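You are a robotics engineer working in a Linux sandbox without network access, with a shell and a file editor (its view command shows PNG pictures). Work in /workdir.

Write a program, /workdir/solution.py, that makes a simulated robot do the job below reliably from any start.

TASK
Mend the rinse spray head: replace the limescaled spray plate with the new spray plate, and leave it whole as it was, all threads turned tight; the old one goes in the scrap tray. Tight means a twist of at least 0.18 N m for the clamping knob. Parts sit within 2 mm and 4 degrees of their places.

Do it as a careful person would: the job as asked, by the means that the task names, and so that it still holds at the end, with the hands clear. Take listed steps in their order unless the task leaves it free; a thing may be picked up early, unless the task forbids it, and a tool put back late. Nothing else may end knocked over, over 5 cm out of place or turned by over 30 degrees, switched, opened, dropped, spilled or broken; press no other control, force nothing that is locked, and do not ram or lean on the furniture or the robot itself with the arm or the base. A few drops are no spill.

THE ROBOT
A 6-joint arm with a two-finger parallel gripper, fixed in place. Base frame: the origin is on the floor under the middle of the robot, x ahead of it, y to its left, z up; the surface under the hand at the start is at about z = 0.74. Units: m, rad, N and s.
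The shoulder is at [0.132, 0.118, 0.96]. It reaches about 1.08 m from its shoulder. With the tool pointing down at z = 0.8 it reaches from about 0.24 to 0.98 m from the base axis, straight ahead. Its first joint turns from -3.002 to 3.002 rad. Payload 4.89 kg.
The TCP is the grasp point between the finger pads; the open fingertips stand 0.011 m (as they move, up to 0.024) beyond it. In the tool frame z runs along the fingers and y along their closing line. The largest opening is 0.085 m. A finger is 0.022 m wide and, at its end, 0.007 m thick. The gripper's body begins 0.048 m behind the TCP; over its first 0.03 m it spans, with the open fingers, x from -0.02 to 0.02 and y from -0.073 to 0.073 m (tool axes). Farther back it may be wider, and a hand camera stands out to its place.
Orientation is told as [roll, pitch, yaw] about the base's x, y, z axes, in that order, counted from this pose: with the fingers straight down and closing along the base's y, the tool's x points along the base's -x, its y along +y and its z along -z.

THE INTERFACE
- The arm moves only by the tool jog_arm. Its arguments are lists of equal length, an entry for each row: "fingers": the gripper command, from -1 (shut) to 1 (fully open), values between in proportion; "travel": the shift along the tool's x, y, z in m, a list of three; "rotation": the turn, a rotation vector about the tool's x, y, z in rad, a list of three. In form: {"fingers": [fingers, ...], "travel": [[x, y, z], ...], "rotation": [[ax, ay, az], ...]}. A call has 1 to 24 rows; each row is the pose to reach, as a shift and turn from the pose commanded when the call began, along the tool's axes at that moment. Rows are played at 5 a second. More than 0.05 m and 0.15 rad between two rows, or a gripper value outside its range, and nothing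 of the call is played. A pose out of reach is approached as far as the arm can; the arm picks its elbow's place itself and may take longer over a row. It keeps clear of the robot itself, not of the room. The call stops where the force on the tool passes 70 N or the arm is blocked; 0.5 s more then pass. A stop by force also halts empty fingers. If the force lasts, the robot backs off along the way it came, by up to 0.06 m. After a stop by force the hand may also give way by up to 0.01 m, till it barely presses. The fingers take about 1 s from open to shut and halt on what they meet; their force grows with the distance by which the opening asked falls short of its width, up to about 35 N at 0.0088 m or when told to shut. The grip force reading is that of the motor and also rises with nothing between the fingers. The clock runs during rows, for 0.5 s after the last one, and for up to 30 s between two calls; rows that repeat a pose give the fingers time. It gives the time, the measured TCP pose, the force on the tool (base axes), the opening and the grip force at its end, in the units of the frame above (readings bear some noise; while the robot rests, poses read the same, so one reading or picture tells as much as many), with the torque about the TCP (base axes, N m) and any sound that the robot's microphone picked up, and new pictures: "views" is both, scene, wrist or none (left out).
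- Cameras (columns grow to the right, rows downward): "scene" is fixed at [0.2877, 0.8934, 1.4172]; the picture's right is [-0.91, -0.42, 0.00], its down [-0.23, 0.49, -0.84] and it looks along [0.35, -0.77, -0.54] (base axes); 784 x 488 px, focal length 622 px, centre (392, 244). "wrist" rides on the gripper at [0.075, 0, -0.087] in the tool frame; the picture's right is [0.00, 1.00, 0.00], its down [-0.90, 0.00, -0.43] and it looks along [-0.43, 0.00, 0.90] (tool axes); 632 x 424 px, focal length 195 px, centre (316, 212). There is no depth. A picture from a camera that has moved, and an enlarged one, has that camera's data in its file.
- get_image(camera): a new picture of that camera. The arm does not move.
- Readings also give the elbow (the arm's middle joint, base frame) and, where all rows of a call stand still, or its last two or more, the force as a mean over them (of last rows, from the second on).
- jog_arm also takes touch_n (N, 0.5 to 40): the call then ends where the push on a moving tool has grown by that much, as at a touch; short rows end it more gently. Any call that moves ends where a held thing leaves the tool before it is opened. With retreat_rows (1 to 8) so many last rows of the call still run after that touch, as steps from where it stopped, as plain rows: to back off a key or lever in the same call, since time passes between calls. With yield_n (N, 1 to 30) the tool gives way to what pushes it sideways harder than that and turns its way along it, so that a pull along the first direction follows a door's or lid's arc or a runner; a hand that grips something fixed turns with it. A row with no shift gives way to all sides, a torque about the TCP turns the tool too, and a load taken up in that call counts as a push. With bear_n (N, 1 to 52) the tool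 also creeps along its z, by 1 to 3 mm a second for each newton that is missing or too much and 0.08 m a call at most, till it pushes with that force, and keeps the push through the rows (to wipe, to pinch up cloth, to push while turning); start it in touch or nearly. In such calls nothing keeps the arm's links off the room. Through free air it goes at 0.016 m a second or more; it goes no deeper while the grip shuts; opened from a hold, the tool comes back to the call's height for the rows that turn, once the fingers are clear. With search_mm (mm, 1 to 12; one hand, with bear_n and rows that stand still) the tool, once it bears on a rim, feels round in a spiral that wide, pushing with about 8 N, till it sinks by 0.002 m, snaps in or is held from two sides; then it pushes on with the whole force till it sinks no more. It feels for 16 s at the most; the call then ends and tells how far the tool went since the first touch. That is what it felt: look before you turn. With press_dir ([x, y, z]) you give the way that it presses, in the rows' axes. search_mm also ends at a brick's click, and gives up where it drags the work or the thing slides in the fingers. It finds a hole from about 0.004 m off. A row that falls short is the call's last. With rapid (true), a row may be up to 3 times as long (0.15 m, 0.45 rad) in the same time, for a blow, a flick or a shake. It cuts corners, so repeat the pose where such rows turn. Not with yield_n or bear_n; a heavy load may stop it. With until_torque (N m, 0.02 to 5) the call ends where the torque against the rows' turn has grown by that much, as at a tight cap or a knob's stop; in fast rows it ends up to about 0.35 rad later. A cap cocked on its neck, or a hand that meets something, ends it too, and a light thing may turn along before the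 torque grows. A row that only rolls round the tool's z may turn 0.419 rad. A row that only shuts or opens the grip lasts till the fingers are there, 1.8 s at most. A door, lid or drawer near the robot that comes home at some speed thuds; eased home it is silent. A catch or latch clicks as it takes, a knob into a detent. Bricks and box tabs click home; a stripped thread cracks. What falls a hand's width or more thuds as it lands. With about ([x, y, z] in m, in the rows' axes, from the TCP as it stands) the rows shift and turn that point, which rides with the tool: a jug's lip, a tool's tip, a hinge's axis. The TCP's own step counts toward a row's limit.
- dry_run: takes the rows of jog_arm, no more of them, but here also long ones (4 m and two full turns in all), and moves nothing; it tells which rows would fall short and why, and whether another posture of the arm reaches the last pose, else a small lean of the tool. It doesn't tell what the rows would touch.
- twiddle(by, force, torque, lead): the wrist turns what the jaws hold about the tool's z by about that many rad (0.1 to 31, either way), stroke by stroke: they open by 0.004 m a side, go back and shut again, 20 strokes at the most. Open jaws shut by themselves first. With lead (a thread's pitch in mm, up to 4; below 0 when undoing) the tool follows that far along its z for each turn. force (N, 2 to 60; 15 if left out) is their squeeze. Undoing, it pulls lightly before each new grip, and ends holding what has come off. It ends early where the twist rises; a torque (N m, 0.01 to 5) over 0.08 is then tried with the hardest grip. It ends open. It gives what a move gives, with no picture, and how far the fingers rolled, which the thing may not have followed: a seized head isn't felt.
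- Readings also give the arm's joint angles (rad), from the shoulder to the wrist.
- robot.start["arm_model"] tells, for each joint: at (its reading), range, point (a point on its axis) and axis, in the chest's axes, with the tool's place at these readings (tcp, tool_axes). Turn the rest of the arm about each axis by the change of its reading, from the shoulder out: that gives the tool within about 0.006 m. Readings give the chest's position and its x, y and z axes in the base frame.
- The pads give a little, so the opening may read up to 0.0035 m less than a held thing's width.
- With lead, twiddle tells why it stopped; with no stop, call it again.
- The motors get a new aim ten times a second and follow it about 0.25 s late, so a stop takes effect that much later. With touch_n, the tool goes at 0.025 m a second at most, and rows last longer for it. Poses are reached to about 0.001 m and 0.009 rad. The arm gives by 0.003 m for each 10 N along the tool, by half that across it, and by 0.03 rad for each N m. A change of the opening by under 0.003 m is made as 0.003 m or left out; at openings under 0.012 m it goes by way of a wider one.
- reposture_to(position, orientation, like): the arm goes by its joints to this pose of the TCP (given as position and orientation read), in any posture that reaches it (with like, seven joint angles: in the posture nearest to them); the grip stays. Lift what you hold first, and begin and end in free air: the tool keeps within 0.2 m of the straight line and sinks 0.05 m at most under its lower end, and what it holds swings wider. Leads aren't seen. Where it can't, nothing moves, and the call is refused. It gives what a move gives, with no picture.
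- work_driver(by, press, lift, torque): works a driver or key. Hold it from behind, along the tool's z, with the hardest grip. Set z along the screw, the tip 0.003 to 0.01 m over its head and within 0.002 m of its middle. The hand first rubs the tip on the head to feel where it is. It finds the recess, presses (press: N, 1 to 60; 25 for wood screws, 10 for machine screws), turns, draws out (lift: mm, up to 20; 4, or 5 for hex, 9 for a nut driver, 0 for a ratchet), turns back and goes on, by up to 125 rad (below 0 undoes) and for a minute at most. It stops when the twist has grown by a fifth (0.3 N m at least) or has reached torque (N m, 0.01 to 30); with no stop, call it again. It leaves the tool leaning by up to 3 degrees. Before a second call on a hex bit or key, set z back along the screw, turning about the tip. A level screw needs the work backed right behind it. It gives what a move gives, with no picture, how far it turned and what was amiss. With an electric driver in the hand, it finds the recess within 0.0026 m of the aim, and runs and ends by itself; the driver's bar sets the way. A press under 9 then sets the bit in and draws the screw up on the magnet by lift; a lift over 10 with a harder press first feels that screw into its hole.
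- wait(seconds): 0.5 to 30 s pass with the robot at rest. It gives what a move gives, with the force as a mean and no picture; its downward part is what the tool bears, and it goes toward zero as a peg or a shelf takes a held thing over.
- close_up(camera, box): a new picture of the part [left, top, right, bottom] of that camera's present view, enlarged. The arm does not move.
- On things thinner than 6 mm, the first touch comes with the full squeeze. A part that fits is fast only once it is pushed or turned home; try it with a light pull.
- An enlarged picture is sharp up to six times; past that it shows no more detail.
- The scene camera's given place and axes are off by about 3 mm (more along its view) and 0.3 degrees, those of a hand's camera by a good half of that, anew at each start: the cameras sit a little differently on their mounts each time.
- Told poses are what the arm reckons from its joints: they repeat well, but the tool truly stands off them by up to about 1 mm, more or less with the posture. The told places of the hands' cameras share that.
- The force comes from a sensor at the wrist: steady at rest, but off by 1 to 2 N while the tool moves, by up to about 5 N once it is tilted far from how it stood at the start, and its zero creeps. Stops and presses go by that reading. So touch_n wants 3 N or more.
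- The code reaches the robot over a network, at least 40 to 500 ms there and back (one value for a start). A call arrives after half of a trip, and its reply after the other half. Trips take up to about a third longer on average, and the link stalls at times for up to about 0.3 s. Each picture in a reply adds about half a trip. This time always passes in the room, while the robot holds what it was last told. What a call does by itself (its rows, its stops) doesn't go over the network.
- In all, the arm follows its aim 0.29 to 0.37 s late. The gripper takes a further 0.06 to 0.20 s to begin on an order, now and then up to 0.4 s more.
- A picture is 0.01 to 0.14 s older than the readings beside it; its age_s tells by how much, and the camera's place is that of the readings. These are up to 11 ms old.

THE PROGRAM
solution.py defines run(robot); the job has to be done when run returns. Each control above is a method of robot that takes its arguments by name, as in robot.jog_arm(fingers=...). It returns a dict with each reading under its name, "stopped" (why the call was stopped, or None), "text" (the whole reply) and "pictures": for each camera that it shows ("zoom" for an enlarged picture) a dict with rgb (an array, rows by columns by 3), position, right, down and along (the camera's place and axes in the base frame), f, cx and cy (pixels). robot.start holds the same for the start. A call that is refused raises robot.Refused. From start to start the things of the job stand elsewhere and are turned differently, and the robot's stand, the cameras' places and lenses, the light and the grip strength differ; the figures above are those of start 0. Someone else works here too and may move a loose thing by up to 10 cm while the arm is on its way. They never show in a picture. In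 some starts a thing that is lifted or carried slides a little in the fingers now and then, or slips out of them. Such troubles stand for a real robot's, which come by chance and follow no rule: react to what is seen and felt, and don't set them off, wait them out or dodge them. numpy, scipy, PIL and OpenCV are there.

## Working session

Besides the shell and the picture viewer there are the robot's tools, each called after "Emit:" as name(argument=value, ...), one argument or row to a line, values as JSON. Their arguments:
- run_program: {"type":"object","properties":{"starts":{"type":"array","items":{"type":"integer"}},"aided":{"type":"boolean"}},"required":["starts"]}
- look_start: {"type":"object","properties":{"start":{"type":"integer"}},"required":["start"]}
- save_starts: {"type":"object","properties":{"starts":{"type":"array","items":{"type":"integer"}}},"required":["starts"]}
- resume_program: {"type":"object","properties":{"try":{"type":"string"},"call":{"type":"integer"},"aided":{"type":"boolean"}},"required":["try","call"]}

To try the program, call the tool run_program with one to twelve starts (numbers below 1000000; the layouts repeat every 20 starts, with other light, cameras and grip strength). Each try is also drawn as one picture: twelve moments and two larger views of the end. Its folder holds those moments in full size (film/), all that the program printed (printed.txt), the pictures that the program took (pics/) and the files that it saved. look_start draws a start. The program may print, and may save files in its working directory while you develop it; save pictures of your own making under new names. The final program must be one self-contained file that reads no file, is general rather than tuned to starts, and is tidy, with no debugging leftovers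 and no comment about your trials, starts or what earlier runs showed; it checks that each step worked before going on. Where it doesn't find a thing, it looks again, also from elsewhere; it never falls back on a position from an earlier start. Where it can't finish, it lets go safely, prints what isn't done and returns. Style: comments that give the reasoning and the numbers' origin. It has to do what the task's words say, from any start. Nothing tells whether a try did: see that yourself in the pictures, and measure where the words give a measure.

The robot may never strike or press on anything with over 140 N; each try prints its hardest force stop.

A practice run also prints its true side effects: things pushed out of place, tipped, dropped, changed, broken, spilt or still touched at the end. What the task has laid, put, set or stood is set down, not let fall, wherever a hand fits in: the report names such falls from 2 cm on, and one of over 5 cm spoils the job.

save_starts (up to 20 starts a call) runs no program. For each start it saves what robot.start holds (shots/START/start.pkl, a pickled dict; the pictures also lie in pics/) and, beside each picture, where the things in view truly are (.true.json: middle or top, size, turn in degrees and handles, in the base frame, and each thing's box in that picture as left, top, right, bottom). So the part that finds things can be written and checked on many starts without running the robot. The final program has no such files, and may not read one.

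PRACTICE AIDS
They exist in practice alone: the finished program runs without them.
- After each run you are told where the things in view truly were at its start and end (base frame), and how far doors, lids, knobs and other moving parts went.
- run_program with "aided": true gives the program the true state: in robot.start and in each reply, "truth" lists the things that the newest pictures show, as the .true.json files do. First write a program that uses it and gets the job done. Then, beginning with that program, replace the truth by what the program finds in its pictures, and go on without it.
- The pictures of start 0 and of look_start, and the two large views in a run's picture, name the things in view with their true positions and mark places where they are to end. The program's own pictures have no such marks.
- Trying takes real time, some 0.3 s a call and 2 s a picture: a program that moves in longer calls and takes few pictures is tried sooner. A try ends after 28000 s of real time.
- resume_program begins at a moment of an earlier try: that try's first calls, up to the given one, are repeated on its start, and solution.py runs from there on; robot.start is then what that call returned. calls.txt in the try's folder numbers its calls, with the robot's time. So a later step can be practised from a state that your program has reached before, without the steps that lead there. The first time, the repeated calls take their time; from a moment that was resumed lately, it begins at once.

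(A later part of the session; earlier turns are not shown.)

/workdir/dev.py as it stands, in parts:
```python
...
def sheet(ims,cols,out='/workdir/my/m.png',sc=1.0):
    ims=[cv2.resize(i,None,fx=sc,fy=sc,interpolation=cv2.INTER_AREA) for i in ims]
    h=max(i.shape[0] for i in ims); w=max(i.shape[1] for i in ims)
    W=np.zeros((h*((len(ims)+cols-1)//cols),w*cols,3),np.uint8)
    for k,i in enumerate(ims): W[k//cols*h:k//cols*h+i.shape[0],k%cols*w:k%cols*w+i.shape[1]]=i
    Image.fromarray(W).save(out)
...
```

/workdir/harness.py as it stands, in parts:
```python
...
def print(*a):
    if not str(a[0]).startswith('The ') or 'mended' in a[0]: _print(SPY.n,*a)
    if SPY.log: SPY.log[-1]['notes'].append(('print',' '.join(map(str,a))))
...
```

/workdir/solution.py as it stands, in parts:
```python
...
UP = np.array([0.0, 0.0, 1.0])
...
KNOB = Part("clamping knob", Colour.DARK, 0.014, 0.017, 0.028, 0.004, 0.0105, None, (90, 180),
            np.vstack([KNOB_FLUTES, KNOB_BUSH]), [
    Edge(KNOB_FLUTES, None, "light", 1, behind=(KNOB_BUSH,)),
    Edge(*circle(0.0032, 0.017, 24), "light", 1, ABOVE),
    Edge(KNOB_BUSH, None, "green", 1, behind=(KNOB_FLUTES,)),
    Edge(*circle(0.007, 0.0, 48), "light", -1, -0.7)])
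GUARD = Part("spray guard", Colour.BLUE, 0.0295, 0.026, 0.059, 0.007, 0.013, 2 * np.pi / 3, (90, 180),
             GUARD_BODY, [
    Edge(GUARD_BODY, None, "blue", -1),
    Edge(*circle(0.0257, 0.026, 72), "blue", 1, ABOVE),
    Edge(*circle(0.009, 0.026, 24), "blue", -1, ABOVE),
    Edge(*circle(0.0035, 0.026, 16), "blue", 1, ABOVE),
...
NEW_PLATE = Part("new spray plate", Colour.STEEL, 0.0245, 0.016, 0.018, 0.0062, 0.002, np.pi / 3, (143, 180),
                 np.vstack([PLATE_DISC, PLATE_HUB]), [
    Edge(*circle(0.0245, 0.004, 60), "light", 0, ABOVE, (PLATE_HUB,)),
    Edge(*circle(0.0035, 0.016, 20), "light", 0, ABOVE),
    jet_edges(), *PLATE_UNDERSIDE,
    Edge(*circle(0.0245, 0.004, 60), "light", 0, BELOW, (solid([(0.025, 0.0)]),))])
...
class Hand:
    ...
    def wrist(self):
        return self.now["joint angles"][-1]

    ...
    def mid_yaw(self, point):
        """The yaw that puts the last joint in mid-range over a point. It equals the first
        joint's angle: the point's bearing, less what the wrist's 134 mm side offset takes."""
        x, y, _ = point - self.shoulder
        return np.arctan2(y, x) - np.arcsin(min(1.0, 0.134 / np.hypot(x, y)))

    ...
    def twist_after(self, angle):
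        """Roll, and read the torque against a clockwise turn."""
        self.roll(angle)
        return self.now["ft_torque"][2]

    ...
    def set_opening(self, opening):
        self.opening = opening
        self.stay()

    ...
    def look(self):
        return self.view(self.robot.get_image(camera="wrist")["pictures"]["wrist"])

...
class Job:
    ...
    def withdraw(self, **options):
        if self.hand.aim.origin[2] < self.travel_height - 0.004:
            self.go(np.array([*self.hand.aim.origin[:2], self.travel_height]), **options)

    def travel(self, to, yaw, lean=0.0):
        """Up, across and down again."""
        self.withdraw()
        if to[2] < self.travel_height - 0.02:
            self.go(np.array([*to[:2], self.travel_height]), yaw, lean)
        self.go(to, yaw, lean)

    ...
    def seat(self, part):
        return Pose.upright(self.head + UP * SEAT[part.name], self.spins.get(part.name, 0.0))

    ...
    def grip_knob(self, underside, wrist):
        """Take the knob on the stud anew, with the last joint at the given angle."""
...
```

```bash
cd /workdir; python - <<'E'
from dev import *
ims=[]
for s in range(210,220):
    f=sorted(glob.glob(f'runs/043_start{s}/pics/*wrist.png'))[-2]
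    im=np.array(Image.open(f).convert('RGB'))[0:250,190:440].copy(); cv2.putText(im,str(s),(4,244),0,0.6,(255,255,0),2); ims.append(im)
sheet(ims,5,sc=1.1)
E
cat > exp16.py <<'E'

LIMIT=60
def _run(spy):
    r=spy.get_image(camera='wrist'); spy.start={**spy.start,'pictures':r['pictures']}
    job=Job(spy); h=job.hand
    c=(spy.truth.get('spray guard') or spy.truth['new spray plate'])['centre']; job.head=np.array([c[0],c[1],0.74])
    def yaw():
        h.look(); return int(spy.truth[KNOB.name]['yaw'])
    h.opening=0.04; job.travel(job.head+UP*0.21,h.mid_yaw(job.head)); y0=yaw()
    print({k[:9]:(v['centre'],v['yaw'],v['tilt']) for k,v in spy.truth.items() if k in(KNOB.name,NEW_PLATE.name,GUARD.name)})
    zero=np.mean([h.twist_after(0.0) for _ in range(4)])
    job.grip_knob(job.seat(KNOB).origin[2],1.0)
    out=[]
    for _ in range(12):
        t=zero-h.twist_after(-0.06); out.append((round(float(t),2),yaw()-y0))
        if out[-1][1]>=12: break
    print('undo (twist, degrees)',out)
    h.set_opening(0.04); job.withdraw()
E
cat src/*.py harness.py exp16.py > solution.py
```

```text
(no output)
```

View /workdir/my/m.png

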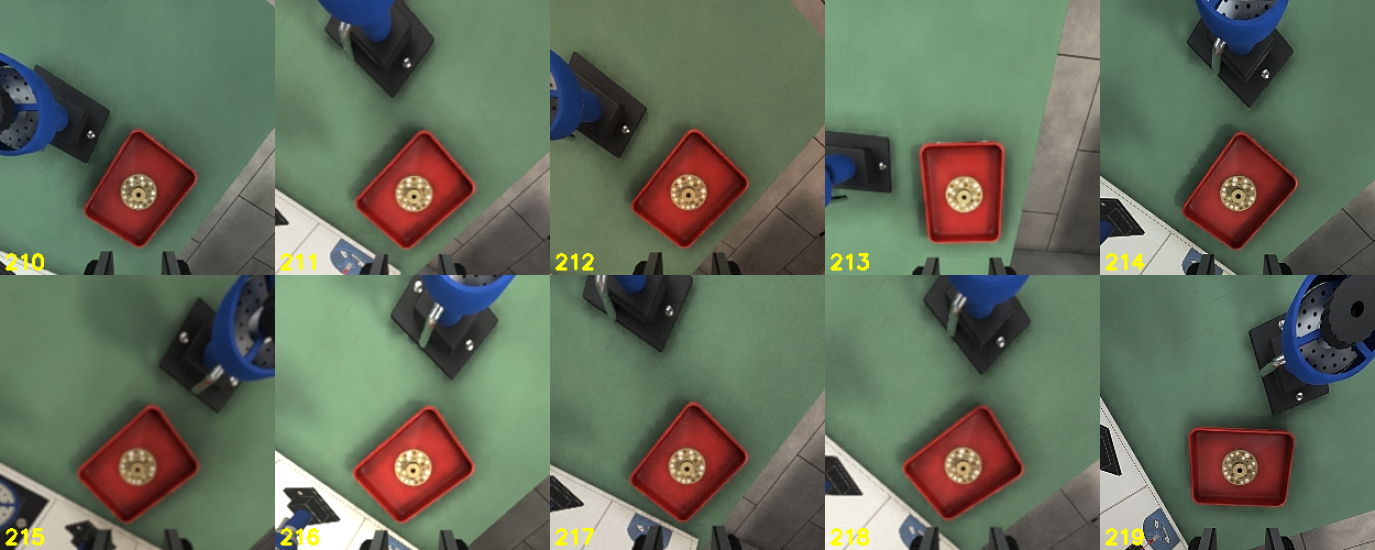

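Emit:
resume_program(
  try="043_start216",
  call=260,
  aided=true,
)

```text
start 216: the program ran to its end; ended at 484 s after 21 calls; force stops 0; side effects: none; picture: runs/044_start216/film.png
truly, at the start (base frame, m): new spray plate middle [0.635, 0.163, 0.748], turned -66.0 degrees; spray guard middle [0.545, 0.255, 0.866], turned -90.0 degrees; clamping knob middle [0.545, 0.255, 0.887], turned -90.0 degrees; limescaled spray plate middle [0.545, 0.255, 0.863], turned -90.0 degrees; scrap tray top [0.686, 0.331, 0.744], turned -101.0 degrees
truly, at the end (base frame, m): new spray plate middle [0.546, 0.255, 0.863], turned -30.0 degrees; spray guard middle [0.545, 0.255, 0.866], turned -90.0 degrees; clamping knob middle [0.545, 0.255, 0.887], turned -77.0 degrees; limescaled spray plate middle [0.687, 0.331, 0.752], turned -87.0 degrees; scrap tray top [0.686, 0.331, 0.744], turned -101.0 degrees; scrap tray middle [0.686, 0.331, 0.752], turned -101.0 degrees; spray head leaflet middle [0.881, 0.257, 0.873], turned -90.0 degrees
3 {'new spray': ([0.546, 0.255, 0.863], -30.0, 0), 'spray gua': ([0.545, 0.255, 0.866], -90.0, 0), 'clamping ': ([0.545, 0.255, 0.887], -90.0, 0)}
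19 undo (twist, degrees) [(0.27, 3), (0.33, 6), (0.24, 10), (0.23, 13)]
```

Emit:
resume_program(
  try="043_start212",
  call=275,
  aided=true,
)

```text
start 212: the program ran to its end; ended at 473 s after 21 calls; force stops 0; side effects: none; picture: runs/045_start212/film.png
truly, at the start (base frame, m): new spray plate middle [0.718, 0.224, 0.748], turned -156.0 degrees; spray guard middle [0.595, 0.255, 0.866], turned -90.0 degrees; clamping knob middle [0.595, 0.255, 0.887], turned -90.0 degrees; limescaled spray plate middle [0.595, 0.255, 0.863], turned -90.0 degrees; scrap tray top [0.612, 0.398, 0.744], turned -95.0 degrees
truly, at the end (base frame, m): new spray plate middle [0.596, 0.255, 0.863], turned -150.0 degrees; spray guard middle [0.595, 0.255, 0.866], turned -90.0 degrees; clamping knob middle [0.595, 0.255, 0.887], turned -22.0 degrees; limescaled spray plate middle [0.613, 0.398, 0.752], turned -67.0 degrees; scrap tray top [0.612, 0.398, 0.744], turned -95.0 degrees; scrap tray middle [0.612, 0.398, 0.752], turned -95.0 degrees; spray head leaflet middle [0.954, 0.255, 0.873], turned -89.0 degrees
3 {'new spray': ([0.596, 0.255, 0.863], -150.0, 0), 'spray gua': ([0.595, 0.255, 0.866], -90.0, 0), 'clamping ': ([0.595, 0.255, 0.887], -35.0, 0)}
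19 undo (twist, degrees) [(0.29, 3), (0.29, 6), (0.18, 10), (0.17, 13)]
```

Emit:
resume_program(
  try="043_start217",
  call=249,
  aided=true,
)

```text
start 217: the program ran to its end; ended at 542 s after 23 calls; force stops 0; side effects: none; picture: runs/046_start217/film.png
truly, at the start (base frame, m): new spray plate middle [0.728, 0.261, 0.748], turned -145.0 degrees; spray guard middle [0.645, 0.255, 0.866], turned -90.0 degrees; clamping knob middle [0.645, 0.255, 0.887], turned -90.0 degrees; limescaled spray plate middle [0.645, 0.255, 0.863], turned -90.0 degrees; scrap tray top [0.774, 0.389, 0.744], turned -101.0 degrees
truly, at the end (base frame, m): new spray plate middle [0.646, 0.255, 0.863], turned 91.0 degrees; spray guard middle [0.645, 0.255, 0.866], turned -90.0 degrees; clamping knob middle [0.645, 0.255, 0.887], turned -14.0 degrees; limescaled spray plate middle [0.775, 0.389, 0.752], turned -83.0 degrees; scrap tray top [0.774, 0.389, 0.744], turned -101.0 degrees; scrap tray middle [0.774, 0.389, 0.752], turned -101.0 degrees; spray head leaflet middle [0.964, 0.255, 0.873], turned -90.0 degrees
3 {'new spray': ([0.646, 0.255, 0.863], 91.0, 0), 'spray gua': ([0.645, 0.255, 0.866], -90.0, 0), 'clamping ': ([0.645, 0.255, 0.887], -28.0, 0)}
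21 undo (twist, degrees) [(0.26, 1), (0.22, 4), (0.22, 8), (0.17, 11), (0.12, 14)]
```

Emit:
resume_program(
  try="043_start219",
  call=242,
  aided=true,
)

```text
start 219: the program ran to its end; ended at 546 s after 25 calls; force stops 0; side effects: none; picture: runs/047_start219/film.png
truly, at the start (base frame, m): new spray plate middle [0.633, 0.151, 0.748], turned 119.0 degrees; spray guard middle [0.545, 0.305, 0.866], turned -90.0 degrees; clamping knob middle [0.545, 0.305, 0.887], turned -90.0 degrees; limescaled spray plate middle [0.545, 0.305, 0.863], turned -90.0 degrees; scrap tray top [0.641, 0.396, 0.744], turned -113.0 degrees
truly, at the end (base frame, m): new spray plate middle [0.545, 0.305, 0.863], turned 150.0 degrees; spray guard middle [0.546, 0.305, 0.866], turned -89.0 degrees; clamping knob middle [0.545, 0.305, 0.887], turned -32.0 degrees; limescaled spray plate middle [0.642, 0.396, 0.752], turned -101.0 degrees; scrap tray top [0.641, 0.396, 0.744], turned -113.0 degrees; scrap tray middle [0.641, 0.396, 0.752], turned -113.0 degrees; spray head leaflet middle [0.864, 0.305, 0.873], turned -90.0 degrees
3 {'new spray': ([0.545, 0.305, 0.863], 150.0, 0), 'spray gua': ([0.546, 0.305, 0.866], -89.0, 0), 'clamping ': ([0.545, 0.305, 0.887], -44.0, 0)}
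23 undo (twist, degrees) [(0.28, 1), (0.15, 1), (0.27, 2), (0.22, 5), (0.2, 8), (0.23, 12)]
```

Emit:
resume_program(
  try="043_start210",
  call=266,
  aided=true,
)

```text
start 210: the program ran to its end; ended at 521 s after 25 calls; force stops 0; side effects: none; picture: runs/048_start210/film.png
truly, at the start (base frame, m): new spray plate middle [0.728, 0.349, 0.748], turned 9.0 degrees; spray guard middle [0.595, 0.355, 0.866], turned -90.0 degrees; clamping knob middle [0.595, 0.355, 0.887], turned -90.0 degrees; limescaled spray plate middle [0.595, 0.355, 0.863], turned -90.0 degrees; scrap tray top [0.628, 0.477, 0.744], turned -95.0 degrees
truly, at the end (base frame, m): new spray plate middle [0.595, 0.355, 0.863], turned -30.0 degrees; spray guard middle [0.595, 0.356, 0.866], turned -89.0 degrees; clamping knob middle [0.595, 0.355, 0.887], turned -31.0 degrees; limescaled spray plate middle [0.629, 0.477, 0.752], turned -82.0 degrees; scrap tray top [0.628, 0.477, 0.744], turned -95.0 degrees; scrap tray middle [0.628, 0.477, 0.752], turned -95.0 degrees; spray head leaflet middle [0.914, 0.355, 0.873], turned -90.0 degrees
3 {'new spray': ([0.595, 0.355, 0.863], -30.0, 0), 'spray gua': ([0.595, 0.356, 0.866], -89.0, 0), 'clamping ': ([0.595, 0.355, 0.887], -46.0, 0)}
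23 undo (twist, degrees) [(0.26, 0), (0.31, 1), (0.26, 5), (0.22, 8), (0.26, 11), (0.14, 15)]
```

Emit:
resume_program(
  try="043_start211",
  call=251,
  aided=true,
)

```text
start 211: the program ran to its end; ended at 568 s after 25 calls; force stops 0; side effects: none; picture: runs/049_start211/film.png
truly, at the start (base frame, m): new spray plate middle [0.636, 0.134, 0.748], turned 158.0 degrees; spray guard middle [0.545, 0.205, 0.866], turned -90.0 degrees; clamping knob middle [0.545, 0.205, 0.887], turned -90.0 degrees; limescaled spray plate middle [0.545, 0.205, 0.863], turned -90.0 degrees; scrap tray top [0.645, 0.341, 0.744], turned -94.0 degrees; pan support middle [0.695, -0.22, 0.771], turned -110.0 degrees; small burner cap middle [0.528, -0.31, 0.747], turned -90.0 degrees
truly, at the end (base frame, m): new spray plate middle [0.545, 0.205, 0.863], turned 150.0 degrees; spray guard middle [0.545, 0.205, 0.866], turned -90.0 degrees; clamping knob middle [0.545, 0.205, 0.887], turned -44.0 degrees; limescaled spray plate middle [0.646, 0.341, 0.752], turned -80.0 degrees; scrap tray top [0.645, 0.341, 0.744], turned -94.0 degrees; scrap tray middle [0.645, 0.341, 0.752], turned -94.0 degrees; spray head leaflet middle [0.861, 0.205, 0.873], turned -88.0 degrees
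3 {'new spray': ([0.545, 0.205, 0.863], 150.0, 0), 'spray gua': ([0.545, 0.205, 0.866], -90.0, 0), 'clamping ': ([0.545, 0.205, 0.887], -57.0, 0)}
23 undo (twist, degrees) [(0.08, 0), (0.08, 1), (0.22, 3), (0.17, 7), (0.19, 10), (0.15, 13)]
```

Emit:
resume_program(
  try="043_start213",
  call=255,
  aided=true,
)

```text
start 213: the program ran to its end; ended at 545 s after 21 calls; force stops 0; side effects: none; picture: runs/050_start213/film.png
truly, at the start (base frame, m): new spray plate middle [0.651, 0.168, 0.748], turned 0.0 degrees; spray guard middle [0.545, 0.155, 0.866], turned -90.0 degrees; clamping knob middle [0.545, 0.155, 0.887], turned -90.0 degrees; limescaled spray plate middle [0.545, 0.155, 0.863], turned -90.0 degrees; scrap tray top [0.571, 0.298, 0.744], turned -83.0 degrees; scrap tray middle [0.571, 0.298, 0.752], turned -83.0 degrees
truly, at the end (base frame, m): new spray plate middle [0.545, 0.155, 0.863], turned 30.0 degrees; spray guard middle [0.545, 0.155, 0.866], turned -90.0 degrees; clamping knob middle [0.545, 0.155, 0.887], turned -32.0 degrees; limescaled spray plate middle [0.572, 0.299, 0.752], turned -64.0 degrees; scrap tray top [0.571, 0.298, 0.744], turned -83.0 degrees; scrap tray middle [0.571, 0.298, 0.752], turned -83.0 degrees; spray head leaflet middle [0.864, 0.155, 0.873], turned -90.0 degrees
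3 {'new spray': ([0.545, 0.155, 0.863], 30.0, 0), 'spray gua': ([0.545, 0.155, 0.866], -90.0, 0), 'clamping ': ([0.545, 0.155, 0.887], -45.0, 0)}
19 undo (twist, degrees) [(0.31, 3), (0.29, 6), (0.22, 10), (0.13, 13)]
```

Emit:
resume_program(
  try="043_start214",
  call=248,
  aided=true,
)

```text
start 214: the program ran to its end; ended at 465 s after 21 calls; force stops 0; side effects: none; picture: runs/051_start214/film.png
truly, at the start (base frame, m): new spray plate middle [0.327, -0.805, 0.748], turned -177.0 degrees; spray guard middle [0.355, -0.645, 0.866], turned 180.0 degrees; clamping knob middle [0.355, -0.645, 0.887], turned 180.0 degrees; limescaled spray plate middle [0.355, -0.645, 0.863], turned 180.0 degrees; scrap tray top [0.458, -0.765, 0.744], turned -177.0 degrees
truly, at the end (base frame, m): new spray plate middle [0.354, -0.645, 0.863], turned 180.0 degrees; spray guard middle [0.355, -0.645, 0.866], turned -179.0 degrees; clamping knob middle [0.355, -0.645, 0.887], turned -117.0 degrees; limescaled spray plate middle [0.457, -0.764, 0.752], turned -177.0 degrees; scrap tray top [0.458, -0.765, 0.744], turned -177.0 degrees; scrap tray middle [0.458, -0.765, 0.752], turned -177.0 degrees; spray head leaflet middle [0.355, -0.964, 0.873], turned 180.0 degrees
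3 {'new spray': ([0.354, -0.645, 0.863], 180.0, 0), 'spray gua': ([0.355, -0.645, 0.866], -179.0, 0), 'clamping ': ([0.355, -0.645, 0.887], -131.0, 0)}
19 undo (twist, degrees) [(0.26, 3), (0.24, 7), (0.23, 10), (0.18, 13)]
```

Emit:
resume_program(
  try="043_start215",
  call=273,
  aided=true,
)

```text
start 215: the program ran to its end; ended at 505 s after 21 calls; force stops 0; side effects: none; picture: runs/052_start215/film.png
truly, at the start (base frame, m): new spray plate middle [0.361, -0.694, 0.748], turned 66.0 degrees; spray guard middle [0.505, -0.595, 0.866], turned -180.0 degrees; clamping knob middle [0.505, -0.595, 0.887], turned -180.0 degrees; limescaled spray plate middle [0.505, -0.595, 0.863], turned -180.0 degrees; scrap tray top [0.505, -0.738, 0.744], turned 163.0 degrees
truly, at the end (base frame, m): new spray plate middle [0.505, -0.596, 0.863], turned 60.0 degrees; spray guard middle [0.505, -0.595, 0.866], turned -180.0 degrees; clamping knob middle [0.505, -0.595, 0.887], turned -123.0 degrees; limescaled spray plate middle [0.504, -0.738, 0.752], turned -172.0 degrees; scrap tray top [0.505, -0.738, 0.744], turned 163.0 degrees; scrap tray middle [0.505, -0.738, 0.752], turned 163.0 degrees; spray head leaflet middle [0.501, -0.929, 0.873], turned -179.0 degrees
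3 {'new spray': ([0.505, -0.596, 0.863], 60.0, 0), 'spray gua': ([0.505, -0.595, 0.866], -180.0, 0), 'clamping ': ([0.505, -0.595, 0.887], -135.0, 0)}
19 undo (twist, degrees) [(0.31, 2), (0.32, 5), (0.26, 8), (0.22, 12)]
```

Emit:
resume_program(
  try="043_start218",
  call=249,
  aided=true,
)

```text
start 218: the program ran to its end; ended at 493 s after 27 calls; force stops 0; side effects: none; picture: runs/053_start218/film.png
truly, at the start (base frame, m): new spray plate middle [0.701, 0.272, 0.748], turned -6.0 degrees; spray guard middle [0.545, 0.305, 0.866], turned -90.0 degrees; clamping knob middle [0.545, 0.305, 0.887], turned -90.0 degrees; limescaled spray plate middle [0.545, 0.305, 0.863], turned -90.0 degrees; scrap tray top [0.666, 0.412, 0.744], turned -98.0 degrees; pan support middle [0.695, -0.12, 0.771], turned -110.0 degrees; small burner cap middle [0.528, -0.21, 0.747], turned -90.0 degrees; large burner head middle [0.528, -0.3, 0.753], turned -20.0 degrees; spill ring middle [0.695, -0.279, 0.749], turned -90.0 degrees
truly, at the end (base frame, m): new spray plate middle [0.545, 0.305, 0.863], turned -30.0 degrees; spray guard middle [0.545, 0.305, 0.866], turned -89.0 degrees; clamping knob middle [0.545, 0.305, 0.887], turned -29.0 degrees; limescaled spray plate middle [0.667, 0.412, 0.752], turned -88.0 degrees; scrap tray top [0.666, 0.412, 0.744], turned -98.0 degrees; scrap tray middle [0.666, 0.412, 0.752], turned -98.0 degrees; spray head leaflet middle [0.864, 0.305, 0.873], turned -90.0 degrees
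3 {'new spray': ([0.545, 0.305, 0.863], -30.0, 0), 'spray gua': ([0.545, 0.305, 0.866], -89.0, 0), 'clamping ': ([0.545, 0.305, 0.887], -43.0, 0)}
25 undo (twist, degrees) [(0.24, 0), (0.12, 0), (0.25, 1), (0.31, 3), (0.22, 7), (0.2, 10), (0.21, 13)]
```

```bash
cd /workdir; cp final_v6.py solution.py; md5sum solution.py runs/043_start21*/solution.py; cat src/*.py | md5sum; grep -c "_Spy\|truth\|pickle" solution.py; python -c "import solution; print(solution.run)"; tail -n 14 solution.py; grep -H "slipped" runs/036_*/printed.txt runs/043_*/printed.txt
```

```text
3782541a254ec4ddd4681ca4d1787c57  solution.py
3782541a254ec4ddd4681ca4d1787c57  runs/043_start210/solution.py
3782541a254ec4ddd4681ca4d1787c57  runs/043_start211/solution.py
3782541a254ec4ddd4681ca4d1787c57  runs/043_start212/solution.py
3782541a254ec4ddd4681ca4d1787c57  runs/043_start213/solution.py
3782541a254ec4ddd4681ca4d1787c57  runs/043_start214/solution.py
3782541a254ec4ddd4681ca4d1787c57  runs/043_start215/solution.py
3782541a254ec4ddd4681ca4d1787c57  runs/043_start216/solution.py
3782541a254ec4ddd4681ca4d1787c57  runs/043_start217/solution.py
3782541a254ec4ddd4681ca4d1787c57  runs/043_start218/solution.py
3782541a254ec4ddd4681ca4d1787c57  runs/043_start219/solution.py
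3782541a254ec4ddd4681ca4d1787c57  -
0
<function run at 0x7f815caaba60>


def run(robot):
    job = Job(robot)
    steps = job.steps()
    try:
        while steps:
            job.persist(steps[0][1])
            steps.pop(0)
        print("The spray head is mended.")
    except Failure as reason:
        print(f"Stopped: {reason}. Not done: {'; '.join(name for name, _ in steps)}.")
    finally:
        job.leave()
runs/036_start200/printed.txt:Setback: the limescaled spray plate has slipped out of the fingers.
runs/036_start200/printed.txt:Setback: the spray guard has slipped out of the fingers.
runs/036_start208/printed.txt:Setback: the new spray plate has slipped out of the fingers.
runs/043_start215/printed.txt:Setback: the limescaled spray plate has slipped out of the fingers.
```

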